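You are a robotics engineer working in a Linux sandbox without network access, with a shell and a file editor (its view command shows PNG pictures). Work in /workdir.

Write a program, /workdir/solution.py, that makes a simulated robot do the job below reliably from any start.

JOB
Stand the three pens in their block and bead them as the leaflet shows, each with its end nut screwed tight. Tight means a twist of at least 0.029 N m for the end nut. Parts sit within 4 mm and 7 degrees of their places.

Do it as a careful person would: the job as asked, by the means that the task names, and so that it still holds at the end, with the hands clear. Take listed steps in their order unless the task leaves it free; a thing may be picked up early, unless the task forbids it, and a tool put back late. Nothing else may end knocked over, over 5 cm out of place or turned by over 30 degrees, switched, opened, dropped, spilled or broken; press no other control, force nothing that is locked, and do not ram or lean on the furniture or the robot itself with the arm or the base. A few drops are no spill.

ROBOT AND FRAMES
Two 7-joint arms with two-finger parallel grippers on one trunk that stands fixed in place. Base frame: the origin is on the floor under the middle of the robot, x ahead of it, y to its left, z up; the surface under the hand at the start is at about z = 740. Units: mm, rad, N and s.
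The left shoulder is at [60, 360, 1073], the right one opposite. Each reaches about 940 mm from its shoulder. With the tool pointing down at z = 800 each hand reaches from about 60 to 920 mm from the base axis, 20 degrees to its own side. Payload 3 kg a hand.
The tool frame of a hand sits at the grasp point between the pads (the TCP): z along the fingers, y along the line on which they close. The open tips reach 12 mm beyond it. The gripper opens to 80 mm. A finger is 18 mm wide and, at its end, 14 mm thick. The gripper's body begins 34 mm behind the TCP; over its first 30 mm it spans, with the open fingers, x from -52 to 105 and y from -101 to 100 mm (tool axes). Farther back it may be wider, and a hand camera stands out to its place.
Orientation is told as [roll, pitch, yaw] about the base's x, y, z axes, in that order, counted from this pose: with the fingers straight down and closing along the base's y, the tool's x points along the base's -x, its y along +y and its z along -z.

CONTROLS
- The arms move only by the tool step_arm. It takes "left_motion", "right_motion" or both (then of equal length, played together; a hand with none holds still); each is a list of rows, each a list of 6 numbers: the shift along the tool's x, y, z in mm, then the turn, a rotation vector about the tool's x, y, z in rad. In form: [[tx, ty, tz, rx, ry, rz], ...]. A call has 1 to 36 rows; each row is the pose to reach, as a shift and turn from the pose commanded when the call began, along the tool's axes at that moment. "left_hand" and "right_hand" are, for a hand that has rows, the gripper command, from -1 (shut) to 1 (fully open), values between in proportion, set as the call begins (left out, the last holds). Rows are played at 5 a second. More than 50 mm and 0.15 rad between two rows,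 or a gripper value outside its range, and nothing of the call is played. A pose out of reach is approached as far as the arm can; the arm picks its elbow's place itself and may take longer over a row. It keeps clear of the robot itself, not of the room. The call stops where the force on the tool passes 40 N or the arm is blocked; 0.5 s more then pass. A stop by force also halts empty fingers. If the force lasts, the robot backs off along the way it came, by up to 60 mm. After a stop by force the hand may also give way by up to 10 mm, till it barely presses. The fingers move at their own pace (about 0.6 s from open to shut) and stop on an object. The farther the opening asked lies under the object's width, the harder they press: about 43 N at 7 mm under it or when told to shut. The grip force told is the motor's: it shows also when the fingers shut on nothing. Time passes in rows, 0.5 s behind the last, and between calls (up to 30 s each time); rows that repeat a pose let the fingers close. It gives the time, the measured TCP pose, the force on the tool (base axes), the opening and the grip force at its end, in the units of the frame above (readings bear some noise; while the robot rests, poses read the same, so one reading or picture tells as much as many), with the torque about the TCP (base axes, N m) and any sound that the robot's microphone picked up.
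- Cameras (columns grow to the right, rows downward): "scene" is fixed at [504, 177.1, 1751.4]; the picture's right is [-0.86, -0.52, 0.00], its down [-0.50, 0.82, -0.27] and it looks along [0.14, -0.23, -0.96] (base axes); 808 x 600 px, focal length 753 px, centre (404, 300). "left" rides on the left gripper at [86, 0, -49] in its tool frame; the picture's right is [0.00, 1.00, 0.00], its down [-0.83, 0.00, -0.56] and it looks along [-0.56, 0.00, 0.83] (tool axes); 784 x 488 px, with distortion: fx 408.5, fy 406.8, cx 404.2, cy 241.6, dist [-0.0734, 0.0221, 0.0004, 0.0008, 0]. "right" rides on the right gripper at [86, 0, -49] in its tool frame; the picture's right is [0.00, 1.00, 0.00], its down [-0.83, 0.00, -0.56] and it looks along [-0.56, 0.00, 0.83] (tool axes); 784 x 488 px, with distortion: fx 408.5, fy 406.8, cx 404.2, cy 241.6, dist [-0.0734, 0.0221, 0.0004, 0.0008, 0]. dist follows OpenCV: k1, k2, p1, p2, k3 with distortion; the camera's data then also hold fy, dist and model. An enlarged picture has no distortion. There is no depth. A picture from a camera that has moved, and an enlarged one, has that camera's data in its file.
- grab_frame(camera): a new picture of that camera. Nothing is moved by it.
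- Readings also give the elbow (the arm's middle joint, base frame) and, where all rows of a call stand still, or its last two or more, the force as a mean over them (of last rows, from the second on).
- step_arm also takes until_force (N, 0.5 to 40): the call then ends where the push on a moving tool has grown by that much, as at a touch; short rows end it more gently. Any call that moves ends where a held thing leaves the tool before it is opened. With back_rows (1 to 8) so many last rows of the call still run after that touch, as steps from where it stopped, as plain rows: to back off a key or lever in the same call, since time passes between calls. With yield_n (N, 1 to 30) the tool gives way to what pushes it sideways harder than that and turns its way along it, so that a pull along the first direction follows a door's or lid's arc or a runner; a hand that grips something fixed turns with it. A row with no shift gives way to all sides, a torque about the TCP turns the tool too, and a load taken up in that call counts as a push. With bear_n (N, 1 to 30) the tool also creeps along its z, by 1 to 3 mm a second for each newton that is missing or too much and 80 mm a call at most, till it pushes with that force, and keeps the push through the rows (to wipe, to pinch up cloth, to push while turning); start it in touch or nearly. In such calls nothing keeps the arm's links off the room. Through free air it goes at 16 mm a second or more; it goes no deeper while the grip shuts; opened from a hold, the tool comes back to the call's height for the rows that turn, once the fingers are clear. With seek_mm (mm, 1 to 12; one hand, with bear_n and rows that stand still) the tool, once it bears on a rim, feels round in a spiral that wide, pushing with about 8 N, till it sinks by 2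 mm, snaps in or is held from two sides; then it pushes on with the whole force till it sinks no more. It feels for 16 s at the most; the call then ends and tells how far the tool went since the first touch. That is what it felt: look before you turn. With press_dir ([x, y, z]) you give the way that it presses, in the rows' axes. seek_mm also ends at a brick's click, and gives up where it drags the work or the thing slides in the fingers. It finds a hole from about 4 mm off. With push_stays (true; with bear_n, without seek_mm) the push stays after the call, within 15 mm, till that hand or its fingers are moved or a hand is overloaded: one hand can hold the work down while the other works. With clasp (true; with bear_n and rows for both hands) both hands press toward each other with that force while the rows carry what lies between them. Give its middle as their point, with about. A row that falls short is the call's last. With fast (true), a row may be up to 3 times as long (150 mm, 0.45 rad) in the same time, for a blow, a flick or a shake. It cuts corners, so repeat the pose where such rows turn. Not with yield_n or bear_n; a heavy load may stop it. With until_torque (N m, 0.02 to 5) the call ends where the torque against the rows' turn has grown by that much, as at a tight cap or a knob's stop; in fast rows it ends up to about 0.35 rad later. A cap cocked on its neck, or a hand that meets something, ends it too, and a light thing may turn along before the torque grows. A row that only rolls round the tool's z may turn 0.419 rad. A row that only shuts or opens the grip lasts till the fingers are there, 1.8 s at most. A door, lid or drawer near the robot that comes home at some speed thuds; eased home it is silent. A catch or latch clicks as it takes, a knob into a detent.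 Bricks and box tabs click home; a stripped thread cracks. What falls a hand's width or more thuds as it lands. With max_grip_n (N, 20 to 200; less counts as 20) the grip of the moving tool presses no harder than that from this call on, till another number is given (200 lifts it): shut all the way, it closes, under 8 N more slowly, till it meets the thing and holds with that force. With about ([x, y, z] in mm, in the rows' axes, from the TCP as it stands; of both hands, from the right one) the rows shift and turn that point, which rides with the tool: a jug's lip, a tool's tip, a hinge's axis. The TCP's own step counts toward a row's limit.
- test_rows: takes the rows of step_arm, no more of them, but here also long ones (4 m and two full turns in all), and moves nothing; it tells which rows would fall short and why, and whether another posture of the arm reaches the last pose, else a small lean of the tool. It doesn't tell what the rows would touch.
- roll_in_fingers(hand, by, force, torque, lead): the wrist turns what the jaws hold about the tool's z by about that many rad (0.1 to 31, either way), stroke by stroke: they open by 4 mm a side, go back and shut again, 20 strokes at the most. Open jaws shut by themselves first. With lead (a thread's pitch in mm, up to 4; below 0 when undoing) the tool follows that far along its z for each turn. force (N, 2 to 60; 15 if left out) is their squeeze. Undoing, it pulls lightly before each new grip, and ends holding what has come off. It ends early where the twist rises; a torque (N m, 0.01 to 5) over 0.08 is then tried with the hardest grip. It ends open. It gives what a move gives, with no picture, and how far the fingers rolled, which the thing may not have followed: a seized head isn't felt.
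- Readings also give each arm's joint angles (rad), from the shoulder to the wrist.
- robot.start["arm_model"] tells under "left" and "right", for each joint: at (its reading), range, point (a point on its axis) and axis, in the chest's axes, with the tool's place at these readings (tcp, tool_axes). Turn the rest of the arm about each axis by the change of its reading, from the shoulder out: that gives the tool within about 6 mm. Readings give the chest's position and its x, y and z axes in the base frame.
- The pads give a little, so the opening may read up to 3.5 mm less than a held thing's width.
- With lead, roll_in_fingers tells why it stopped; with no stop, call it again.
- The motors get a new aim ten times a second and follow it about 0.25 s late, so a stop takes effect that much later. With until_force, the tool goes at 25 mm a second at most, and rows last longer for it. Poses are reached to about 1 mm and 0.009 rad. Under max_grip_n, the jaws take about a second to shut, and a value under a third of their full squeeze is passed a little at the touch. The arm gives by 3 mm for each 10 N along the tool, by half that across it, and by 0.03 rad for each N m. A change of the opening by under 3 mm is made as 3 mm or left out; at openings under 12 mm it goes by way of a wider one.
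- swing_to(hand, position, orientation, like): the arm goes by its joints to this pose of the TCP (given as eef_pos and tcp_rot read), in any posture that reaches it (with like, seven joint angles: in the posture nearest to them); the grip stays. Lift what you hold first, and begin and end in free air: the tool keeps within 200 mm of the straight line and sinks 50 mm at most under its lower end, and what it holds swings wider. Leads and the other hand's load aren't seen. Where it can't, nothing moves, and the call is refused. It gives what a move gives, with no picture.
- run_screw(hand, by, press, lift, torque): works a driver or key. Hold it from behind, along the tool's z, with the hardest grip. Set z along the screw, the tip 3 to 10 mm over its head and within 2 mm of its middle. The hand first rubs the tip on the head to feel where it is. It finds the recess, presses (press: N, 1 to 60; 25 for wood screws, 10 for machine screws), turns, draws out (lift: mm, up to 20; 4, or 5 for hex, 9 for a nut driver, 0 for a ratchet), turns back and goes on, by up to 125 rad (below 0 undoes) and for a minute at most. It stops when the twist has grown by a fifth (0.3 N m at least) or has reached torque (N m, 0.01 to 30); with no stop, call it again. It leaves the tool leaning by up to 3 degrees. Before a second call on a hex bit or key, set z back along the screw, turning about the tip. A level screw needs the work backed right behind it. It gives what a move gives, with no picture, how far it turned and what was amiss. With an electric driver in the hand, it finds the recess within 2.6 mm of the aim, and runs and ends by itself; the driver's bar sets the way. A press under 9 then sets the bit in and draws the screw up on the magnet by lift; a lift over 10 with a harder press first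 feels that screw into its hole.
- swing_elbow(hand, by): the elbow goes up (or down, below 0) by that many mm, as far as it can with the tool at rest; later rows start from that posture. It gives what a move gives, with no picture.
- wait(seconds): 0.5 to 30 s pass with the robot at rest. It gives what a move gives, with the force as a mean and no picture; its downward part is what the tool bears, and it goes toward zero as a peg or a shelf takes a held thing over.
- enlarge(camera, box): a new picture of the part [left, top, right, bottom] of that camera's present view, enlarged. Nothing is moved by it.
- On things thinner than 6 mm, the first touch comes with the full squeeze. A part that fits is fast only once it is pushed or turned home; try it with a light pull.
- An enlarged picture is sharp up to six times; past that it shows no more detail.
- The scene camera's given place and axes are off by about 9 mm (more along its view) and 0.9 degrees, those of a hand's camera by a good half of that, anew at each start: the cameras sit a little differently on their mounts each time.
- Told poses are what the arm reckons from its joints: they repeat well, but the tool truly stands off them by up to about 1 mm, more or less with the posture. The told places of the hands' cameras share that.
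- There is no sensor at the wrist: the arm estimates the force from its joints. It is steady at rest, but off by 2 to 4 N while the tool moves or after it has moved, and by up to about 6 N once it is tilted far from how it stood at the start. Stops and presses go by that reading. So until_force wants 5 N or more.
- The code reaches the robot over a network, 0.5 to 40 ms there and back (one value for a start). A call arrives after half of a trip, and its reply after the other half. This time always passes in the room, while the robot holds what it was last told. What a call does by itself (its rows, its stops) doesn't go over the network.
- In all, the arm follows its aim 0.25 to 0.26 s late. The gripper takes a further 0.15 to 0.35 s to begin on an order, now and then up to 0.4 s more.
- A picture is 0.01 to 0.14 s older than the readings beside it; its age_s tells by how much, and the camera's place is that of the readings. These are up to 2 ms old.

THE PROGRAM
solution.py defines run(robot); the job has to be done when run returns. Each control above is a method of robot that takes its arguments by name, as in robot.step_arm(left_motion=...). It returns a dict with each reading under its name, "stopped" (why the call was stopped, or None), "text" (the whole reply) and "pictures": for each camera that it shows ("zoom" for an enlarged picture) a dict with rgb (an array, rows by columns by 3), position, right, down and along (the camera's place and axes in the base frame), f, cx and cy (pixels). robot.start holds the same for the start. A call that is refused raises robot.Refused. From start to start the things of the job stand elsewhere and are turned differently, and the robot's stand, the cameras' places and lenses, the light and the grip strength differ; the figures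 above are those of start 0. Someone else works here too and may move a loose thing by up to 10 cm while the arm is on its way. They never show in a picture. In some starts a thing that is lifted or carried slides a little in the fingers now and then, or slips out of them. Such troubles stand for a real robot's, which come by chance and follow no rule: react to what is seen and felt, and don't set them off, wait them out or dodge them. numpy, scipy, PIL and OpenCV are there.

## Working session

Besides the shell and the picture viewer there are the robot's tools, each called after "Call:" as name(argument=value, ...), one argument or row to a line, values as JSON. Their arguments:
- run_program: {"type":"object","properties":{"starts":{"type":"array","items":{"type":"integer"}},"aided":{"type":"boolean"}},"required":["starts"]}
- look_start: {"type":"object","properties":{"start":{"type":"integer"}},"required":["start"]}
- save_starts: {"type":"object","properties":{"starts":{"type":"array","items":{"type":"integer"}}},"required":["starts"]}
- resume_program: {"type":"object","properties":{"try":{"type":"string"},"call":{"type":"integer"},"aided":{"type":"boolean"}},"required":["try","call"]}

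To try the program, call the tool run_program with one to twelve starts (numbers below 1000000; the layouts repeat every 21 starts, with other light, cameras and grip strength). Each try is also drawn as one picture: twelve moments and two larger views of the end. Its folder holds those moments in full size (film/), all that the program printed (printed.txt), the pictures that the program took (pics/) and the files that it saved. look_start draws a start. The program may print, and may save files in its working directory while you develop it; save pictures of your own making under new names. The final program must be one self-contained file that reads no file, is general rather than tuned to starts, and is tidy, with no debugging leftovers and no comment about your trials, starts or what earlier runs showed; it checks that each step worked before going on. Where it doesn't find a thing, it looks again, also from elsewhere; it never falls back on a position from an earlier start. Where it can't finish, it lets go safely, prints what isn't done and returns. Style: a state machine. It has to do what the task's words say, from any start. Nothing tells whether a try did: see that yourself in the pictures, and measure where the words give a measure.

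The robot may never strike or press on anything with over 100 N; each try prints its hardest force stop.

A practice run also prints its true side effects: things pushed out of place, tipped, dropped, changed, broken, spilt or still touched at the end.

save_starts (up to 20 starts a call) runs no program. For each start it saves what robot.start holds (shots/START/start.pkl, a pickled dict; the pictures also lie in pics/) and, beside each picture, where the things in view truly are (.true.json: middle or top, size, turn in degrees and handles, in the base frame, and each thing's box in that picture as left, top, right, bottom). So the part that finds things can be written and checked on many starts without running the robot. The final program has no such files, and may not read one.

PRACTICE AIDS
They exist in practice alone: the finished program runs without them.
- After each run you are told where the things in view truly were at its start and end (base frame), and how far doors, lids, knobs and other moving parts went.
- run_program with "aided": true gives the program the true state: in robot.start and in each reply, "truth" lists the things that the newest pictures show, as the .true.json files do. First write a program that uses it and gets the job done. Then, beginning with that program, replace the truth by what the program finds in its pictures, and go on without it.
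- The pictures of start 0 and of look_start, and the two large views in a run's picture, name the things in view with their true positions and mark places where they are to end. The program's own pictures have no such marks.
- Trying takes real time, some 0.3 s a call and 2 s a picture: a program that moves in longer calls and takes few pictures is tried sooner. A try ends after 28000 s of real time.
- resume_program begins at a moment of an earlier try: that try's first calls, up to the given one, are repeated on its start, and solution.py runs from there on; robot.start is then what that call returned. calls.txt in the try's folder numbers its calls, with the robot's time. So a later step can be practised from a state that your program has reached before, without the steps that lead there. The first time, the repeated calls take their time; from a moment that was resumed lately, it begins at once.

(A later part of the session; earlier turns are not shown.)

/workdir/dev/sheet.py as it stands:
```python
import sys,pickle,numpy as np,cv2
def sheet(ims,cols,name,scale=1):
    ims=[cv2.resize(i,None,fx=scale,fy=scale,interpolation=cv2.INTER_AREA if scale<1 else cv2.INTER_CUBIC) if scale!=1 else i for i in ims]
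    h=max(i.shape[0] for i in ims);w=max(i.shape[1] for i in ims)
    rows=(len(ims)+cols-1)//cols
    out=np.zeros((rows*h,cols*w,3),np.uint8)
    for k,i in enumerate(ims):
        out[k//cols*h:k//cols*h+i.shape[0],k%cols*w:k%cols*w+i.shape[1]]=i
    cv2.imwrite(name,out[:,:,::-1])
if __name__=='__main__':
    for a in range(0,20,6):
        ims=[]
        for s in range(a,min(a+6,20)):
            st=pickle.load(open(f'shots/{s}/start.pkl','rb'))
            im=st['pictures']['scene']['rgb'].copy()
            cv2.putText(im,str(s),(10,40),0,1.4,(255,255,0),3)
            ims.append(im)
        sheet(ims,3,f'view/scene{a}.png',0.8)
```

View /workdir/view/scene0.png

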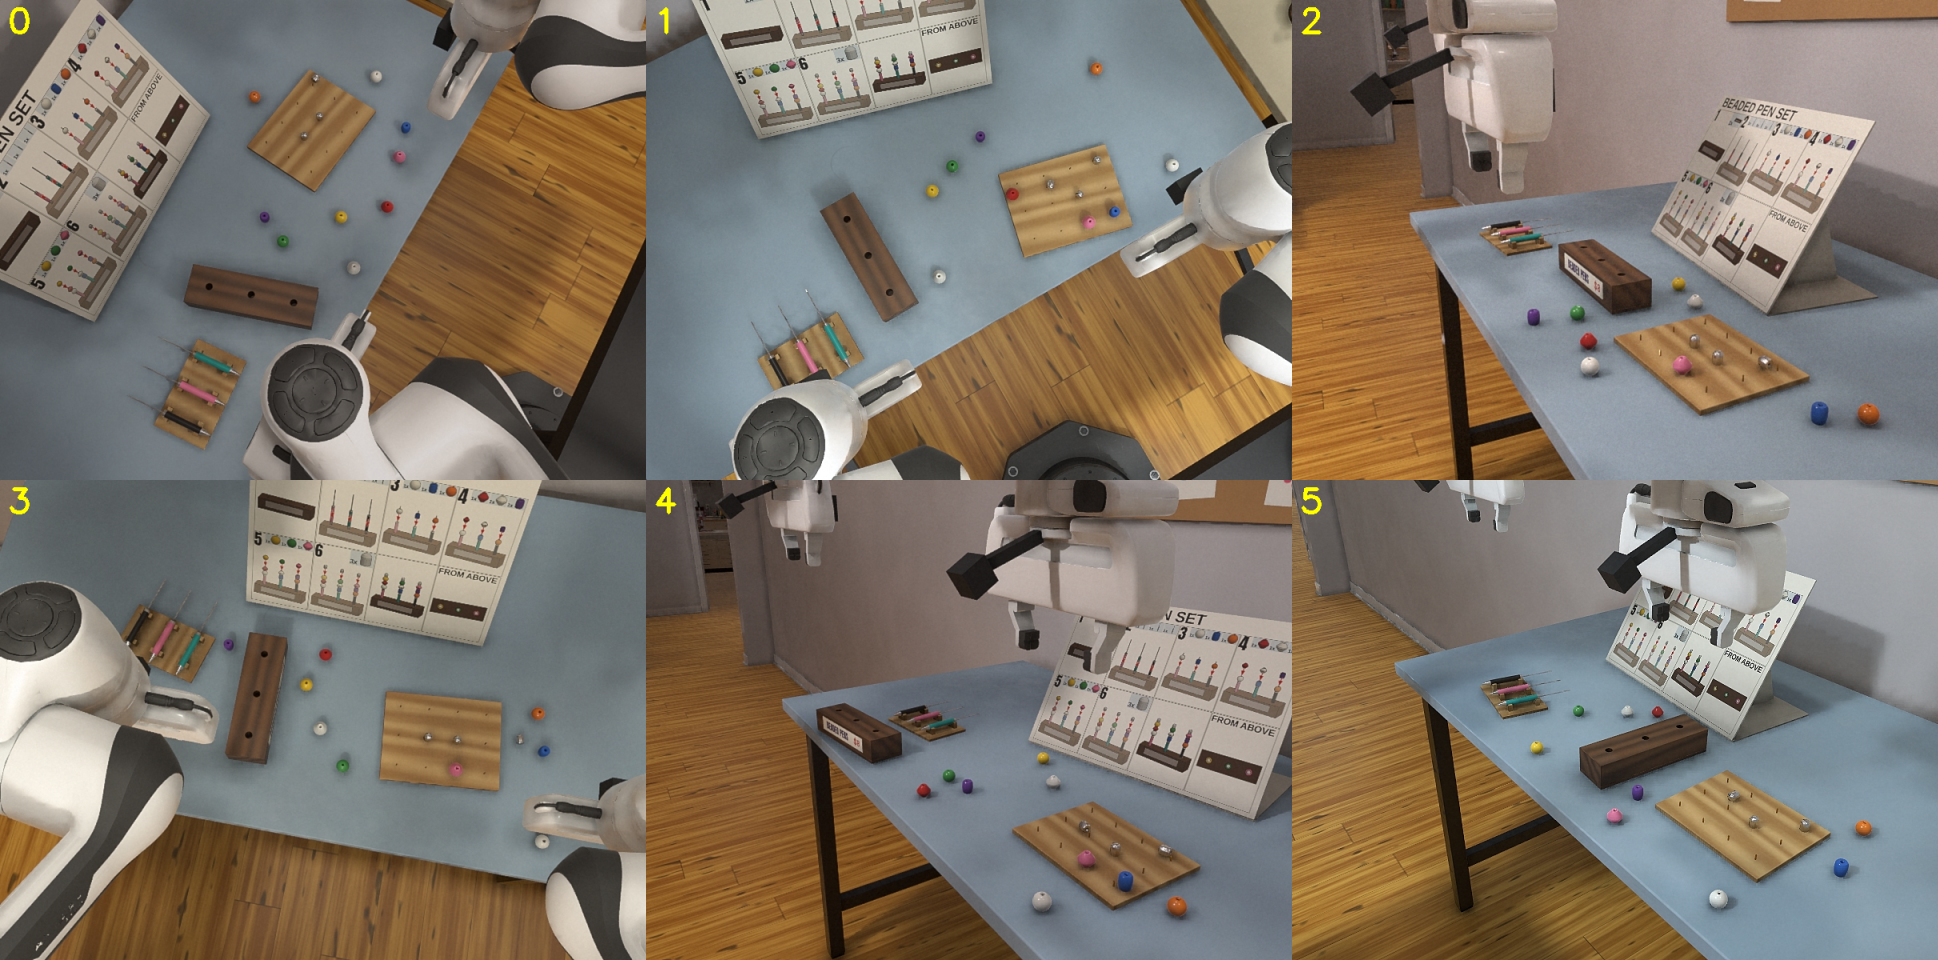

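View /workdir/view/scene6.png

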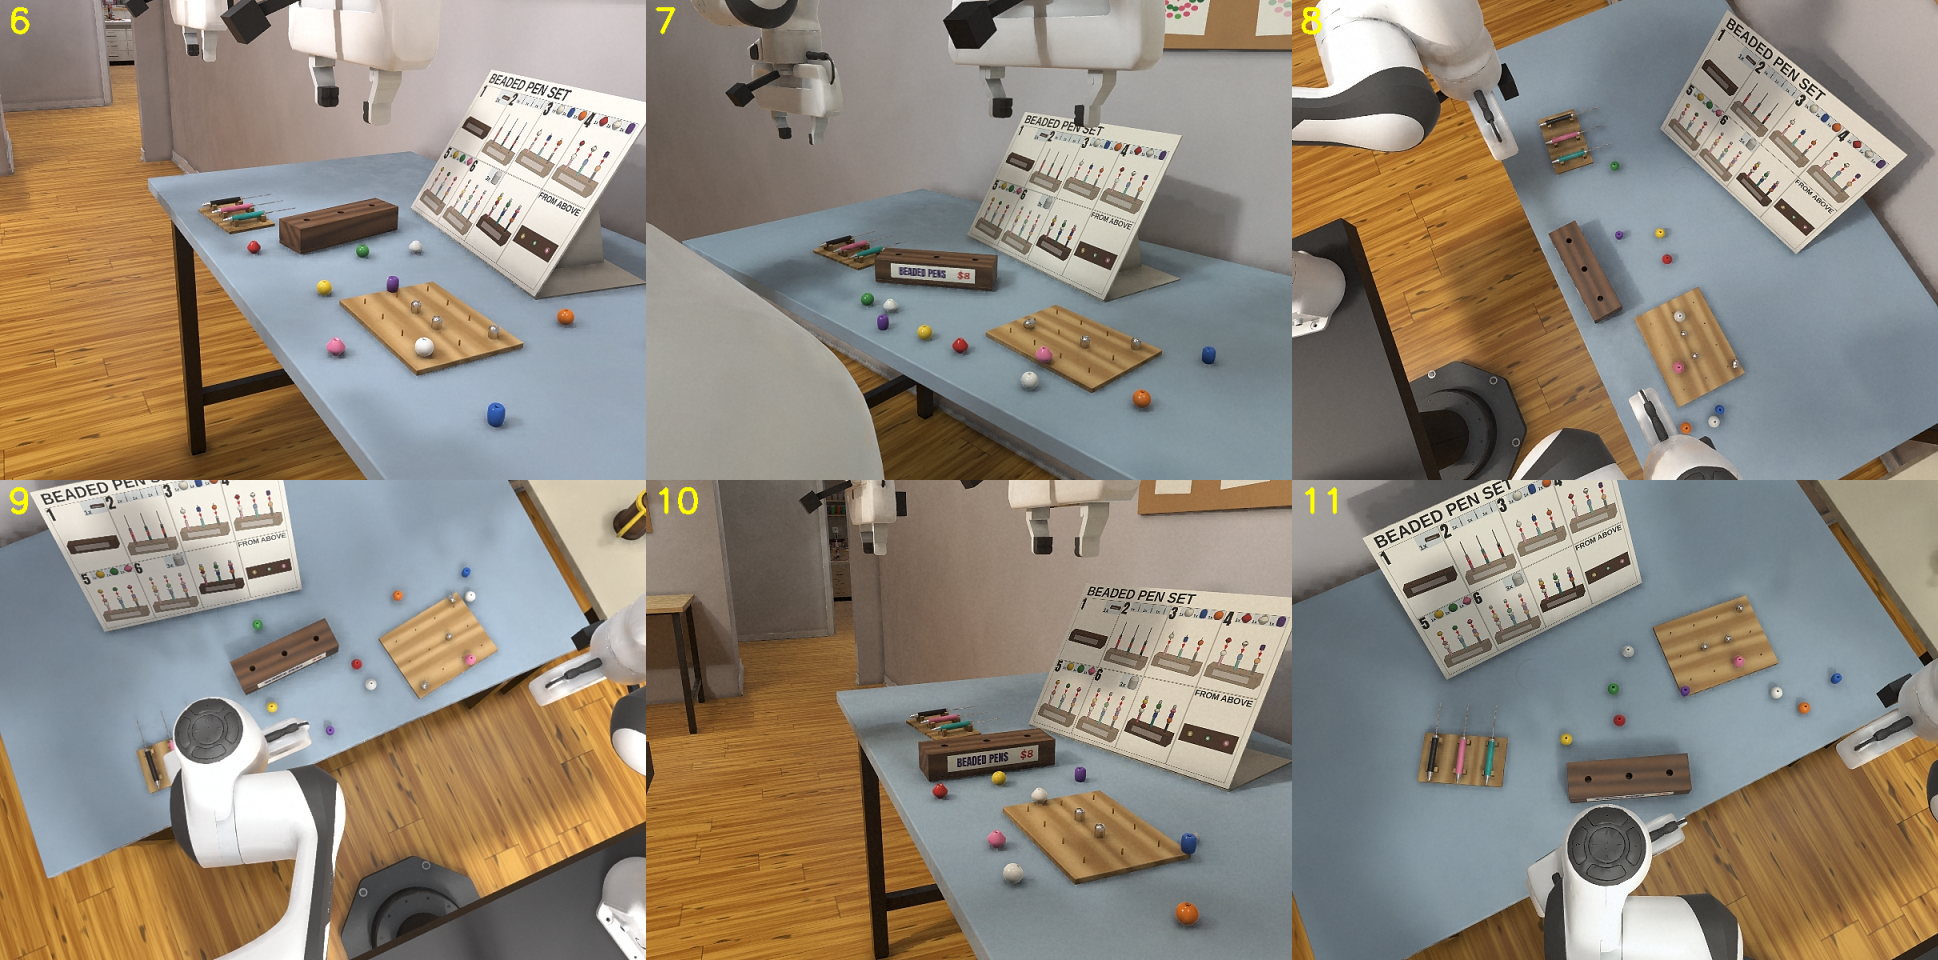

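View /workdir/view/scene12.png

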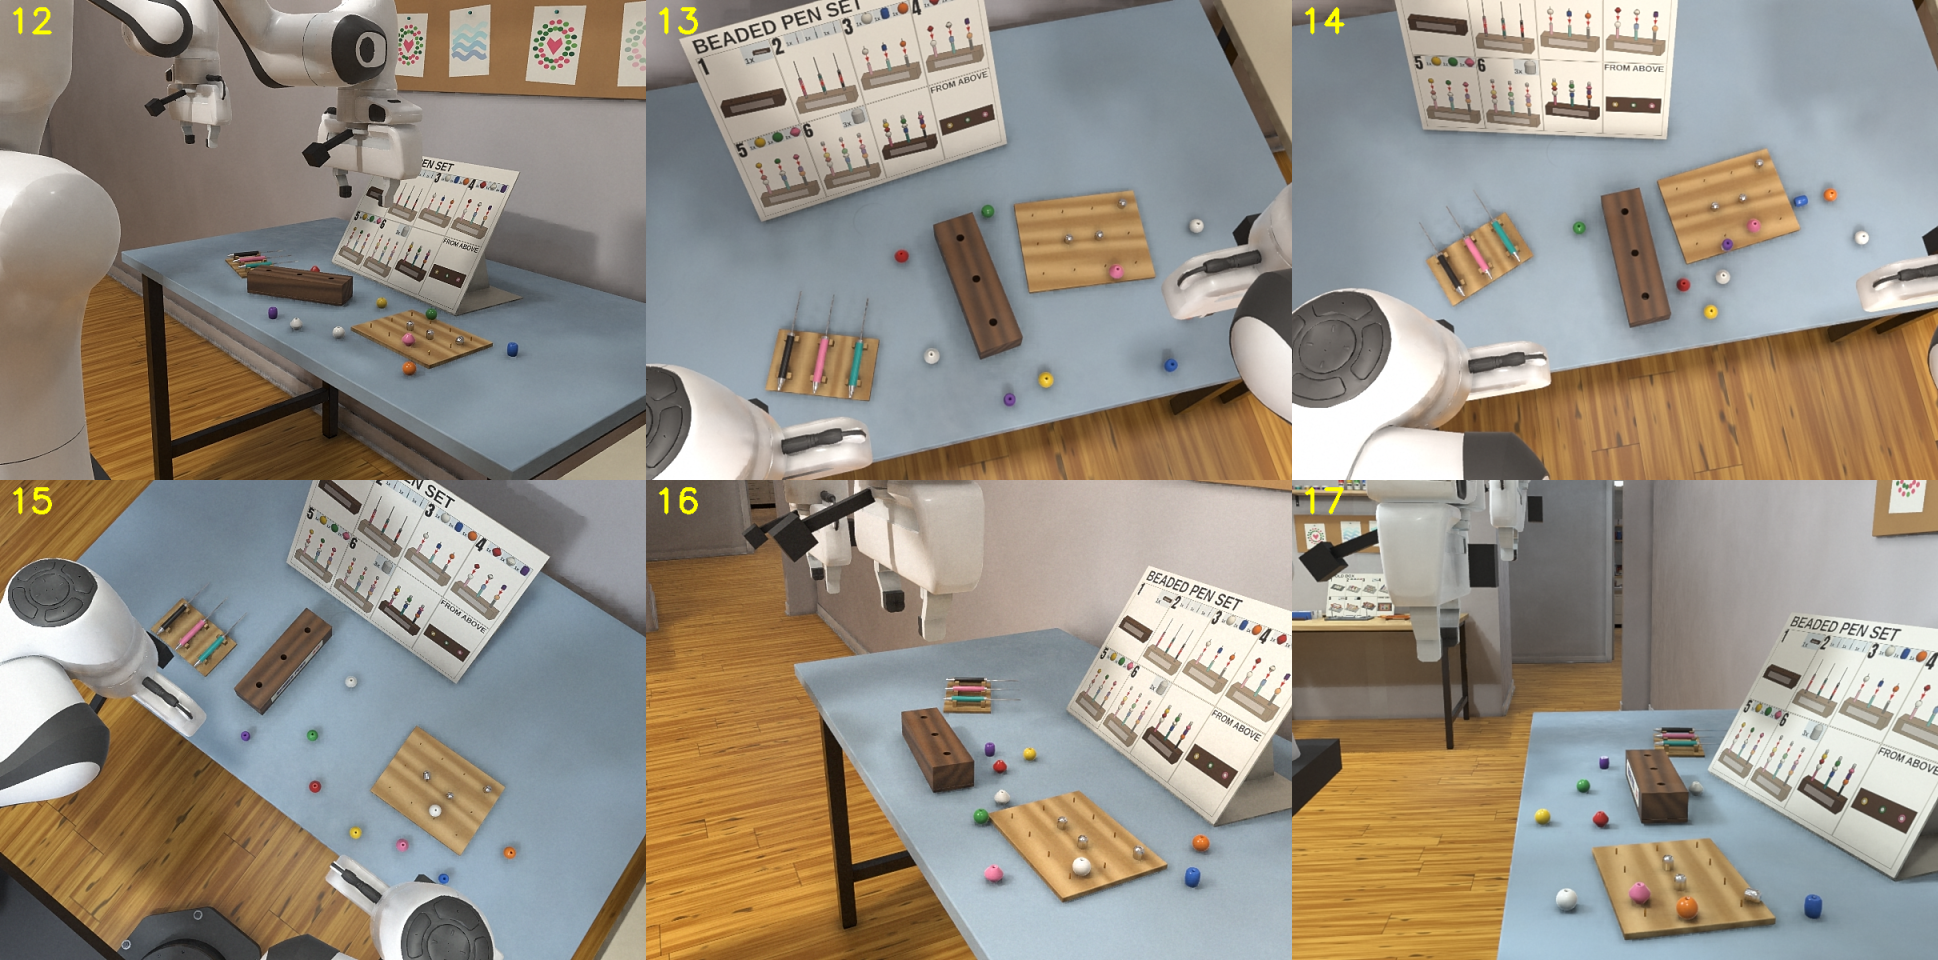

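Call:
save_starts(
  starts=[20,21,22,23,24,25,26,27,28,29,30,31,32,33,34,35,36,37,38,39],
)

```text
shots/20: start.pkl, pics/000_scene.true.json, pics/000_right.true.json, pics/000_left.true.json
shots/21: start.pkl, pics/000_scene.true.json, pics/000_right.true.json, pics/000_left.true.json
shots/22: start.pkl, pics/000_scene.true.json, pics/000_right.true.json, pics/000_left.true.json
shots/23: start.pkl, pics/000_scene.true.json, pics/000_right.true.json, pics/000_left.true.json
shots/24: start.pkl, pics/000_scene.true.json, pics/000_right.true.json, pics/000_left.true.json
shots/25: start.pkl, pics/000_scene.true.json, pics/000_right.true.json, pics/000_left.true.json
shots/26: start.pkl, pics/000_scene.true.json, pics/000_right.true.json, pics/000_left.true.json
shots/27: start.pkl, pics/000_scene.true.json, pics/000_right.true.json, pics/000_left.true.json
shots/28: start.pkl, pics/000_scene.true.json, pics/000_right.true.json, pics/000_left.true.json
shots/29: start.pkl, pics/000_scene.true.json, pics/000_right.true.json, pics/000_left.true.json
shots/30: start.pkl, pics/000_scene.true.json, pics/000_right.true.json, pics/000_left.true.json
shots/31: start.pkl, pics/000_scene.true.json, pics/000_right.true.json, pics/000_left.true.json
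shots/32: start.pkl, pics/000_scene.true.json, pics/000_right.true.json, pics/000_left.true.json
shots/33: start.pkl, pics/000_scene.true.json, pics/000_right.true.json, pics/000_left.true.json
shots/34: start.pkl, pics/000_scene.true.json, pics/000_right.true.json, pics/000_left.true.json
shots/35: start.pkl, pics/000_scene.true.json, pics/000_right.true.json, pics/000_left.true.json
shots/36: start.pkl, pics/000_scene.true.json, pics/000_right.true.json, pics/000_left.true.json
shots/37: start.pkl, pics/000_scene.true.json, pics/000_right.true.json, pics/000_left.true.json
shots/38: start.pkl, pics/000_scene.true.json, pics/000_right.true.json, pics/000_left.true.json
shots/39: start.pkl, pics/000_scene.true.json, pics/000_right.true.json, pics/000_left.true.json
```

```bash
cd /workdir; python3 - <<'E'
import json,pickle
for s in [20,0,21,10,31,13,34,14,35]:
    t={}
    for c in ['scene','left','right']:
        for th in json.load(open(f'shots/{s}/pics/000_{c}.true.json'))['things']:
            t[(th['name'],tuple(th['centre']))]=th
    st=pickle.load(open(f'shots/{s}/start.pkl','rb'))
    print('---',s,st['pictures']['scene']['position'],st['left_eef_pos'],st['right_eef_pos'],st['pictures']['left']['f'],st['pictures']['left']['rgb'].shape)
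    print('; '.join(f"{th['name']} {[int(v) for v in th['centre']]}"+(f" y{int(th['yaw'])}" if 'pen' in th['name'] else '')+(f" T{th['tilt']}" if th['tilt'] and 'pen' not in th['name'] else '') for k,th in sorted(t.items())))
import numpy as np
for s in range(40):
    st=pickle.load(open(f'shots/{s}/start.pkl','rb'))
    p=st['pictures']
    print(s,[ (p[c]['rgb'].shape[:2],round(p[c]['f']),round(p[c]['cx']),round(p[c]['cy'])) for c in ['left','right']], np.round(p['left']['position']-st['left_eef_pos'],1),np.round(p['right']['position']-st['right_eef_pos'],1), np.round(p['left']['along'],3), p['left'].get('model'))
E
cat > solution.py <<'E'
import numpy as np
def run(robot):
    robot.enlarge(camera='scene', box=[500,100,808,400])
    robot.enlarge(camera='scene', box=[540,130,700,280])
    robot.enlarge(camera='scene', box=[640,130,808,290])
    robot.enlarge(camera='scene', box=[500,230,680,390])
    robot.enlarge(camera='scene', box=[620,240,808,400])
    r=robot.enlarge(camera='scene', box=[440,360,640,500])
    print({k:v for k,v in r.items() if k!='pictures'})
    print({k:(v if k!='rgb' else v.shape) for k,v in r['pictures']['zoom'].items()})
    r=robot.enlarge(camera='left', box=[400,200,560,360])
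    print({k:(v if k!='rgb' else v.shape) for k,v in r['pictures']['zoom'].items()})
    print([m for m in dir(robot) if not m.startswith('_')])
E
```

```text
--- 20 [ 258.7 -731.3 1291.5] [660.0, 193.0, 1030.0] [619.8, -220.4, 1026.3] 408.5 (488, 784, 3)
black pen [830, 362, 759] y-89; blue barrel bead [869, -236, 750]; end nut [730, -219, 756]; end nut [730, -171, 756]; end nut [780, -267, 756]; green round bead [814, -36, 750]; orange round bead [687, -361, 750]; pen block [675, 125, 763] y142; pink diamond bead [641, -232, 750] T52; pink pen [831, 312, 759] y-89; purple barrel bead [808, 77, 750]; red diamond bead [646, -49, 750]; teal pen [833, 261, 759] y-89; white diamond bead [711, -98, 758]; white round bead [586, -286, 750]; yellow round bead [803, -134, 758]
--- 0 [ 504.   177.1 1751.4] [525.8, 164.9, 1021.4] [572.8, -298.0, 1042.0] 408.5 (488, 784, 3)
black pen [723, 297, 759] y-84; blue barrel bead [642, -338, 750]; end nut [787, -274, 756]; end nut [791, -226, 756]; end nut [834, -341, 754] T90; green round bead [720, -39, 750]; orange round bead [913, -250, 750]; pen block [709, 71, 763] y20; pink diamond bead [625, -281, 750]; pink pen [728, 247, 759] y-84; purple barrel bead [770, -60, 750]; red diamond bead [597, -187, 750]; teal pen [734, 196, 759] y-84; white diamond bead [592, -61, 750]; white round bead [741, -403, 750]; yellow round bead [657, -129, 750]
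--- 21 [ 436.   -20.5 1767.8] [405.3, 65.9, 1097.8] [527.0, -287.9, 995.5] 408.5 (488, 784, 3)
black pen [723, 296, 759] y-84; blue barrel bead [642, -338, 750]; end nut [787, -275, 756]; end nut [791, -227, 756]; end nut [834, -341, 754] T90; green round bead [720, -40, 750]; orange round bead [913, -250, 750]; pen block [709, 71, 763] y20; pink diamond bead [625, -282, 750]; pink pen [728, 247, 759] y-84; purple barrel bead [770, -60, 750]; red diamond bead [597, -187, 750]; teal pen [734, 196, 759] y-84; white diamond bead [592, -61, 750]; white round bead [741, -403, 750]; yellow round bead [657, -129, 750]
--- 10 [ 364.7 -738.8 1105.2] [563.8, 285.3, 1085.6] [666.3, -164.4, 1092.6] 408.5 (488, 784, 3)
black pen [713, 426, 759] y-81; blue barrel bead [817, -204, 758]; end nut [740, -88, 756]; end nut [742, -136, 756]; end nut [843, -178, 747] T90; green round bead [742, 250, 750]; orange round bead [736, -308, 750]; pen block [703, 148, 763] y-1; pink diamond bead [621, -103, 750]; pink pen [721, 377, 759] y-81; purple barrel bead [815, 45, 750]; red diamond bead [598, 60, 750]; teal pen [730, 327, 759] y-81; white diamond bead [716, -21, 758]; white round bead [608, -182, 750] T40; yellow round bead [694, 75, 750]
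--- 31 [ 514.1 -967.  1573.3] [614.5, 302.1, 1093.4] [617.5, -165.2, 1053.6] 408.5 (488, 784, 3)
black pen [713, 426, 759] y-81; blue barrel bead [817, -204, 758]; end nut [740, -88, 756]; end nut [742, -136, 756]; end nut [843, -178, 747] T90; green round bead [742, 250, 750]; orange round bead [736, -308, 750]; pen block [703, 148, 763] y-1; pink diamond bead [621, -103, 750]; pink pen [721, 377, 759] y-81; purple barrel bead [815, 45, 750]; red diamond bead [598, 60, 750]; teal pen [730, 327, 759] y-81; white diamond bead [716, -21, 758]; white round bead [608, -182, 750] T40; yellow round bead [694, 75, 750]
--- 13 [ 407.6  -10.3 1692.8] [508.1, 151.9, 1042.6] [568.5, -334.5, 1073.4] 408.5 (488, 784, 3)
black pen [728, 180, 759] y-108; blue barrel bead [575, -348, 750]; end nut [792, -306, 756]; end nut [797, -258, 756]; end nut [838, -358, 756]; green round bead [873, -147, 750] T107; orange round bead [647, -400, 750]; pen block [752, -101, 763] y7; pink diamond bead [729, -314, 758]; pink pen [713, 132, 759] y-108; purple barrel bead [577, -110, 750]; red diamond bead [827, 0, 750]; teal pen [697, 84, 759] y-108; white diamond bead [663, -15, 750]; white round bead [778, -462, 750]; yellow round bead [594, -167, 750]
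--- 34 [ 610.5 -691.  1538.3] [632.6, 181.4, 1026.2] [509.9, -422.5, 1031.5] 408.5 (488, 784, 3)
black pen [728, 180, 759] y-108; blue barrel bead [575, -347, 750]; end nut [793, -306, 756]; end nut [797, -258, 756]; end nut [838, -358, 756]; green round bead [873, -147, 750] T107; orange round bead [647, -400, 750]; pen block [752, -101, 763] y7; pink diamond bead [729, -313, 758]; pink pen [713, 133, 759] y-108; purple barrel bead [577, -110, 750]; red diamond bead [827, 0, 750]; teal pen [697, 84, 759] y-108; white diamond bead [663, -15, 750]; white round bead [778, -462, 750]; yellow round bead [594, -167, 750]
--- 14 [ 451.5   56.1 1745.7] [545.2, 222.1, 1090.1] [571.4, -305.4, 1028.0] 408.5 (488, 784, 3)
black pen [791, 304, 759] y-66; blue barrel bead [793, -286, 749] T86; end nut [805, -143, 756]; end nut [811, -191, 756]; end nut [867, -232, 756]; green round bead [808, 80, 750]; orange round bead [795, -336, 750]; pen block [741, 1, 763] y3; pink diamond bead [762, -198, 758]; pink pen [811, 259, 759] y-66; purple barrel bead [737, -149, 758]; red diamond bead [687, -68, 750]; teal pen [832, 212, 759] y-66; white diamond bead [689, -132, 750]; white round bead [715, -366, 750]; yellow round bead [637, -101, 750]
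--- 35 [ 702.3  660.5 1466.6] [632.0, 148.8, 1077.1] [547.8, -285.1, 1085.8] 408.5 (488, 784, 3)
black pen [791, 305, 759] y-66; blue barrel bead [793, -286, 749] T86; end nut [805, -143, 756]; end nut [811, -191, 756]; end nut [867, -232, 756]; green round bead [808, 81, 750]; orange round bead [795, -335, 750]; pen block [741, 1, 763] y3; pink diamond bead [762, -197, 758]; pink pen [811, 259, 759] y-66; purple barrel bead [737, -148, 758]; red diamond bead [687, -68, 750]; teal pen [832, 212, 759] y-66; white diamond bead [689, -132, 750]; white round bead [715, -365, 750]; yellow round bead [637, -101, 750]
0 [((488, 784), 408, 404, 242), ((488, 784), 408, 404, 242)] [-86.2   0.2  49. ] [-84.6   0.6  48.5] [ 0.563 -0.    -0.827] radial
1 [((488, 784), 408, 404, 242), ((488, 784), 408, 404, 242)] [-85.9   0.   49.1] [-87.3   0.2  48.5] [ 0.563  0.    -0.827] radial
2 [((488, 784), 408, 404, 242), ((488, 784), 408, 404, 242)] [-86.    0.   48.9] [-84.8  -0.2  48.2] [ 0.563 -0.001 -0.827] radial
3 [((488, 784), 408, 404, 242), ((488, 784), 408, 404, 242)] [-86.1   0.1  48.6] [-86.3   0.2  47.7] [ 0.562  0.001 -0.827] radial
4 [((488, 784), 408, 404, 242), ((488, 784), 408, 404, 242)] [-86.1  -0.3  48.8] [-86.3  -1.1  48.5] [ 0.561 -0.001 -0.828] radial
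5 [((488, 784), 408, 404, 242), ((488, 784), 408, 404, 242)] [-85.9   0.4  48.7] [-86.   -0.8  48.6] [ 0.563 -0.    -0.826] radial
6 [((488, 784), 408, 404, 242), ((488, 784), 408, 404, 242)] [-86.2   0.2  48.7] [-85.4  -0.4  48.6] [ 0.562  0.    -0.827] radial
7 [((488, 784), 408, 404, 242), ((488, 784), 408, 404, 242)] [-86.3   0.1  49. ] [-83.2  -0.2  45.9] [ 0.564  0.001 -0.825] radial
8 [((488, 784), 408, 404, 242), ((488, 784), 408, 404, 242)] [-86.1   0.   48.7] [-85.2  -0.6  48.4] [ 0.563 -0.    -0.826] radial
9 [((488, 784), 408, 404, 242), ((488, 784), 408, 404, 242)] [-85.8   0.   48.9] [-85.2  -1.5  48.3] [ 0.563 -0.001 -0.827] radial
10 [((488, 784), 408, 404, 242), ((488, 784), 408, 404, 242)] [-88.2  -0.1  46.9] [-87.3   0.1  48.4] [ 0.563  0.001 -0.826] radial
11 [((488, 784), 408, 404, 242), ((488, 784), 408, 404, 242)] [-86.   -0.2  48.9] [-85.1  -0.8  48.5] [ 0.563 -0.001 -0.827] radial
12 [((488, 784), 408, 404, 242), ((488, 784), 408, 404, 242)] [-85.9  -0.3  49.1] [-87.4   0.1  48.4] [ 0.564  0.001 -0.826] radial
13 [((488, 784), 408, 404, 242), ((488, 784), 408, 404, 242)] [-85.8   0.2  49.1] [-84.9   1.   48.5] [ 0.563  0.    -0.827] radial
14 [((488, 784), 408, 404, 242), ((488, 784), 408, 404, 242)] [-86.    0.3  48.6] [-86.4  -1.2  48.5] [ 0.562 -0.002 -0.827] radial
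15 [((488, 784), 408, 404, 242), ((488, 784), 408, 404, 242)] [-85.7   0.   49. ] [-86.3   1.4  48.2] [ 0.562 -0.001 -0.827] radial
16 [((488, 784), 408, 404, 242), ((488, 784), 408, 404, 242)] [-86.    0.3  48.9] [-86.    1.5  48.6] [ 0.563 -0.    -0.827] radial
17 [((488, 784), 408, 404, 242), ((488, 784), 408, 404, 242)] [-85.8  -0.2  48.8] [-86.4  -0.8  48.6] [ 0.563  0.001 -0.826] radial
18 [((488, 784), 408, 404, 242), ((488, 784), 408, 404, 242)] [-86.1   0.   48.5] [-85.2   0.6  48.5] [ 0.563  0.002 -0.826] radial
19 [((488, 784), 408, 404, 242), ((488, 784), 408, 404, 242)] [-86.   -0.2  49.1] [-84.9   0.5  48.4] [ 0.562  0.001 -0.827] radial
20 [((488, 784), 408, 404, 242), ((488, 784), 408, 404, 242)] [-86.    0.   48.8] [-86.1   1.1  48.3] [ 0.562 -0.    -0.827] radial
21 [((488, 784), 408, 404, 242), ((488, 784), 408, 404, 242)] [-85.8   0.1  48.7] [-85.9   1.   48.5] [ 0.563 -0.001 -0.827] radial
22 [((488, 784), 408, 404, 242), ((488, 784), 408, 404, 242)] [-86.2   0.2  48.9] [-84.9   0.8  48.4] [ 0.564  0.001 -0.826] radial
23 [((488, 784), 408, 404, 242), ((488, 784), 408, 404, 242)] [-85.9   0.3  48.7] [-87.   -0.1  48.4] [ 0.564  0.    -0.826] radial
24 [((488, 784), 408, 404, 242), ((488, 784), 408, 404, 242)] [-85.7   0.1  48.9] [-86.1  -0.7  48.7] [ 0.56  -0.001 -0.828] radial
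25 [((488, 784), 408, 404, 242), ((488, 784), 408, 404, 242)] [-85.9   0.1  48.8] [-85.6   0.9  48.8] [ 0.562 -0.    -0.827] radial
26 [((488, 784), 408, 404, 242), ((488, 784), 408, 404, 242)] [-86.   -0.1  49. ] [-84.7   0.9  48.4] [ 0.561 -0.001 -0.828] radial
27 [((488, 784), 408, 404, 242), ((488, 784), 408, 404, 242)] [-85.9   0.3  49. ] [-85.1   1.2  48.5] [ 0.562  0.    -0.827] radial
28 [((488, 784), 408, 404, 242), ((488, 784), 408, 404, 242)] [-85.9   0.5  49.3] [-85.3  -0.7  48.2] [ 0.56  -0.002 -0.828] radial
29 [((488, 784), 408, 404, 242), ((488, 784), 408, 404, 242)] [-85.9   0.3  48.8] [-86.7  -0.5  48.5] [ 0.563 -0.002 -0.826] radial
30 [((488, 784), 408, 404, 242), ((488, 784), 408, 404, 242)] [-85.8   0.   49.1] [-86.8  -0.6  48.4] [ 0.562 -0.001 -0.827] radial
31 [((488, 784), 408, 404, 242), ((488, 784), 408, 404, 242)] [-86.   -0.1  49.1] [-86.8  -0.2  48.5] [ 0.563 -0.    -0.826] radial
32 [((488, 784), 408, 404, 242), ((488, 784), 408, 404, 242)] [-86.    0.1  49.1] [-84.9   0.2  48.3] [ 0.562 -0.001 -0.827] radial
33 [((488, 784), 408, 404, 242), ((488, 784), 408, 404, 242)] [-85.9   0.   49.1] [-85.8   1.4  48.5] [ 0.562 -0.001 -0.827] radial
34 [((488, 784), 408, 404, 242), ((488, 784), 408, 404, 242)] [-86.    0.   48.9] [-85.8  -1.2  48.1] [ 0.561  0.001 -0.828] radial
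35 [((488, 784), 408, 404, 242), ((488, 784), 408, 404, 242)] [-85.8  -0.2  48.9] [-86.8   0.4  48.5] [ 0.562  0.003 -0.827] radial
36 [((488, 784), 408, 404, 242), ((488, 784), 408, 404, 242)] [-86.1   0.   48.6] [-86.9   0.7  48.3] [ 0.564  0.001 -0.826] radial
37 [((488, 784), 408, 404, 242), ((488, 784), 408, 404, 242)] [-85.9  -0.2  49.1] [-87.    1.   48.5] [ 0.563  0.001 -0.826] radial
38 [((488, 784), 408, 404, 242), ((488, 784), 408, 404, 242)] [-86.2   0.4  49.2] [-84.6  -0.5  48.4] [ 0.559  0.    -0.829] radial
39 [((488, 784), 408, 404, 242), ((488, 784), 408, 404, 242)] [-85.9   0.1  48.9] [-84.7  -0.2  48.5] [ 0.561  0.001 -0.828] radial
```

Call:
run_program(
  starts=[2],
  aided=true,
)

```text
start 2: the program ran to its end; ended at 0 s after 7 calls; force stops 0; side effects: none; picture: runs/004_start2/film.png
truly, at the start (base frame, mm): pen block middle [740.0, 60.0, 763.0], turned -90.0 degrees; pink pen middle [716.0, 352.0, 759.0], turned -85.0 degrees; white round bead middle [616.0, -182.0, 750.0], turned -64.0 degrees; red diamond bead middle [640.0, -121.0, 750.0], turned -36.0 degrees; yellow round bead middle [842.0, -4.0, 750.0], turned -24.0 degrees; teal pen middle [720.0, 301.0, 759.0], turned -85.0 degrees; blue barrel bead middle [787.0, -376.0, 750.0], turned -138.0 degrees; white diamond bead middle [827.0, -75.0, 750.0], turned 94.0 degrees; green round bead middle [660.0, -35.0, 750.0], turned 77.0 degrees; black pen middle [712.0, 401.0, 759.0], turned -85.0 degrees; orange round bead middle [832.0, -399.0, 750.0], turned 154.0 degrees; purple barrel bead middle [601.0, -21.0, 750.0], turned -171.0 degrees; pink diamond bead middle [706.0, -240.0, 758.0], turned -88.0 degrees; end nut middle [756.0, -238.0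, 756.0], turned -88.0 degrees; end nut middle [754.0, -190.0, 756.0], turned -88.0 degrees; end nut middle [800.0, -270.0, 754.0], turned -89.0 degrees
truly, at the end (base frame, mm): pen block middle [740.0, 60.0, 763.0], turned -90.0 degrees; pink pen middle [716.0, 352.0, 759.0], turned -85.0 degrees; white round bead middle [616.0, -182.0, 750.0], turned -64.0 degrees; red diamond bead middle [640.0, -121.0, 750.0], turned -36.0 degrees; yellow round bead middle [842.0, -4.0, 750.0], turned -24.0 degrees; teal pen middle [720.0, 301.0, 759.0], turned -85.0 degrees; blue barrel bead middle [787.0, -376.0, 750.0], turned -138.0 degrees; white diamond bead middle [827.0, -75.0, 750.0], turned 94.0 degrees; green round bead middle [660.0, -35.0, 750.0], turned 77.0 degrees; black pen middle [712.0, 401.0, 759.0], turned -85.0 degrees; orange round bead middle [832.0, -399.0, 750.0], turned 154.0 degrees; purple barrel bead middle [601.0, -21.0, 750.0], turned -171.0 degrees; pink diamond bead middle [706.0, -240.0, 758.0], turned -88.0 degrees; end nut middle [756.0, -238.0, 756.0], turned -88.0 degrees; end nut middle [754.0, -190.0, 756.0], turned -88.0 degrees; end nut middle [800.0, -270.0, 754.0], turned -89.0 degrees
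2.0, 22.0, 20.0], 'yaw': -64.0, 'tilt': 0, 'foot_top_z': [740.0, 760.0]}, {'name': 'red diamond bead', 'centre': [640.0, -121.0, 750.0], 'size': [22.0, 22.0, 20.0], 'yaw': -36.0, 'tilt': 0, 'foot_top_z': [740.0, 760.0]}, {'name': 'yellow round bead', 'centre': [842.0, -4.0, 750.0], 'size': [22.0, 22.0, 20.0], 'yaw': -24.0, 'tilt': 0, 'foot_top_z': [740.0, 760.0]}, {'name': 'teal pen', 'centre': [720.0, 301.0, 759.0], 'size': [11.0, 11.0, 148.0], 'yaw': -85.0, 'tilt': 90, 'foot_top_z': [753.0, 766.0]}, {'name': 'blue barrel bead', 'centre': [787.0, -376.0, 750.0], 'size': [18.0, 18.0, 20.0], 'yaw': -138.0, 'tilt': 0, 'foot_top_z': [740.0, 760.0]}, {'name': 'white diamond bead', 'centre': [827.0, -75.0, 750.0], 'size': [22.0, 22.0, 20.0], 'yaw': 94.0, 'tilt': 0, 'foot_top_z': [740.0, 760.0]}, {'name': 'green round bead', 'centre': [660.0, -35.0, 750.0], 'size': [22.0, 22.0, 20.0], 'yaw': 77.0, 'tilt': 0, 'foot_top_z': [740.0, 760.0]}, {'name': 'black pen', 'centre': [712.0, 401.0, 759.0], 'size': [11.0, 11.0, 148.0], 'yaw': -85.0, 'tilt': 90, 'foot_top_z': [753.0, 766.0]}, {'name': 'orange round bead', 'centre': [832.0, -399.0, 750.0], 'size': [22.0, 22.0, 20.0], 'yaw': 154.0, 'tilt': 0, 'foot_top_z': [740.0, 760.0]}, {'name': 'purple barrel bead', 'centre': [601.0, -21.0, 750.0], 'size': [18.0, 18.0, 20.0], 'yaw': -171.0, 'tilt': 0, 'foot_top_z': [740.0, 760.0]}, {'name': 'pink diamond bead', 'centre': [706.0, -240.0, 758.0], 'size': [22.0, 22.0, 20.0], 'yaw': -88.0, 'tilt': 0, 'foot_top_z': [748.0, 768.0]}, {'name': 'end nut', 'centre': [756.0, -238.0, 756.0], 'size': [13.0, 13.0, 16.0], 'yaw': -88.0, 'tilt': 0, 'foot_top_z': [748.0, 764.0]}, {'name': 'end nut', 'centre': [754.0, -190.0, 756.0], 'size': [13.0, 13.0, 16.0], 'yaw': -88.0, 'tilt': 0, 'foot_top_z': [748.0, 764.0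]}, {'name': 'end nut', 'centre': [800.0, -270.0, 754.0], 'size': [13.0, 13.0, 16.0], 'yaw': -89.0, 'tilt': 90, 'foot_top_z': [748.0, 761.0]}]}
{'position': array([ 342.8, -828.8, 1138. ]), 'right': array([ 0.906 , -0.4233,  0.    ]), 'down': array([-0.1265, -0.2707, -0.9543]), 'along': array([ 0.4039,  0.8646, -0.2988]), 'f': 3329.9, 'cx': -145.4, 'cy': -225.2, 'age_s': 0.084, 'rgb': (600, 808, 3)}
{'position': array([ 491. ,  189.8, 1100.1]), 'right': array([ 1.e-04,  1.e+00, -4.e-04]), 'down': array([8.268e-01, 1.000e-04, 5.625e-01]), 'along': array([ 5.625e-01, -3.000e-04, -8.268e-01]), 'f': 1224.9, 'cx': 161.2, 'cy': 126.5, 'age_s': 0.03, 'rgb': (488, 784, 3)}
['Refused', 'start']
```

```bash
cd /workdir; ls -R runs/004_start2; cat runs/004_start2/calls.txt; head -c 1500 runs/004_start2/printed.txt; python3 - <<'E'
import sys; sys.path.insert(0,'dev')
from sheet import sheet
import cv2,glob
fs=sorted(glob.glob('runs/004_start2/pics/*zoom*.png'))
print(fs)
ims=[cv2.imread(f)[:,:,::-1] for f in fs]
sheet(ims[1:5],2,'view/a.png')
E
```

```text
runs/004_start2:
calls.txt
film
film.png
pics
printed.txt
solution.py

runs/004_start2/film:
00_0s.png
01_0s.png
02_0s.png
03_0s.png
04_0s.png
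05_0s.png
06_0s.png
07_0s.png
08_0s.png
09_0s.png
10_0s.png
11_0s.png

runs/004_start2/pics:
000_left.json
000_left.png
000_right.json
000_right.png
000_scene.json
000_scene.png
001_zoom.json
001_zoom.png
002_zoom.json
002_zoom.png
003_zoom.json
003_zoom.png
004_zoom.json
004_zoom.png
005_zoom.json
005_zoom.png
006_zoom.json
006_zoom.png
007_zoom.json
007_zoom.png
1 0.1 s enlarge
2 0.1 s enlarge
3 0.1 s enlarge
4 0.2 s enlarge
5 0.2 s enlarge
6 0.2 s enlarge
7 0.2 s enlarge
{'stopped': None, 'text': '4.04 times; it has an f, cx and cy of its own', '4.04 times; it has an f, cx and cy of its own': '', 'truth': [{'name': 'pen block', 'centre': [740.0, 60.0, 763.0], 'size': [210.0, 64.0, 46.0], 'yaw': -90.0, 'tilt': 0, 'foot_top_z': [740.0, 786.0]}, {'name': 'pink pen', 'centre': [716.0, 352.0, 759.0], 'size': [11.0, 11.0, 148.0], 'yaw': -85.0, 'tilt': 90, 'foot_top_z': [753.0, 766.0]}, {'name': 'white round bead', 'centre': [616.0, -182.0, 750.0], 'size': [22.0, 22.0, 20.0], 'yaw': -64.0, 'tilt': 0, 'foot_top_z': [740.0, 760.0]}, {'name': 'red diamond bead', 'centre': [640.0, -121.0, 750.0], 'size': [22.0, 22.0, 20.0], 'yaw': -36.0, 'tilt': 0, 'foot_top_z': [740.0, 760.0]}, {'name': 'yellow round bead', 'centre': [842.0, -4.0, 750.0], 'size': [22.0, 22.0, 20.0], 'yaw': -24.0, 'tilt': 0, 'foot_top_z': [740.0, 760.0]}, {'name': 'teal pen', 'centre': [720.0, 301.0, 759.0], 'size': [11.0, 11.0, 148.0], 'yaw': -85.0, 'tilt': 90, 'foot_top_z': [753.0, 766.0]}, {'name': 'blue barrel bead', 'centre': [787.0, -376.0, 750.0], 'size': [18.0, 18.0, 20.0], 'yaw': -138.0, 'tilt': 0, 'foot_top_z': [740.0, 760.0]}, {'name': 'white diamond bead', 'centre': [827.0, -75.0, 750.0], 'size': [22.0, 22.0, 20.0], 'yaw': 94.0, 'tilt': 0, 'foot_top_z': [740.0, 760.0]}, {'name': 'green round bead', 'centre':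 [660.0, -35.0, 750.0], 'size': [22.0, 22.0, 20.0], 'yaw': 77.0, 'tilt': 0, 'foot_top_z': [740.0, 760.0]}, {'name': 'black pen', 'centre': [712.0, 401.0, 759.0], 'size': ['runs/004_start2/pics/001_zoom.png', 'runs/004_start2/pics/002_zoom.png', 'runs/004_start2/pics/003_zoom.png', 'runs/004_start2/pics/004_zoom.png', 'runs/004_start2/pics/005_zoom.png', 'runs/004_start2/pics/006_zoom.png', 'runs/004_start2/pics/007_zoom.png']
```

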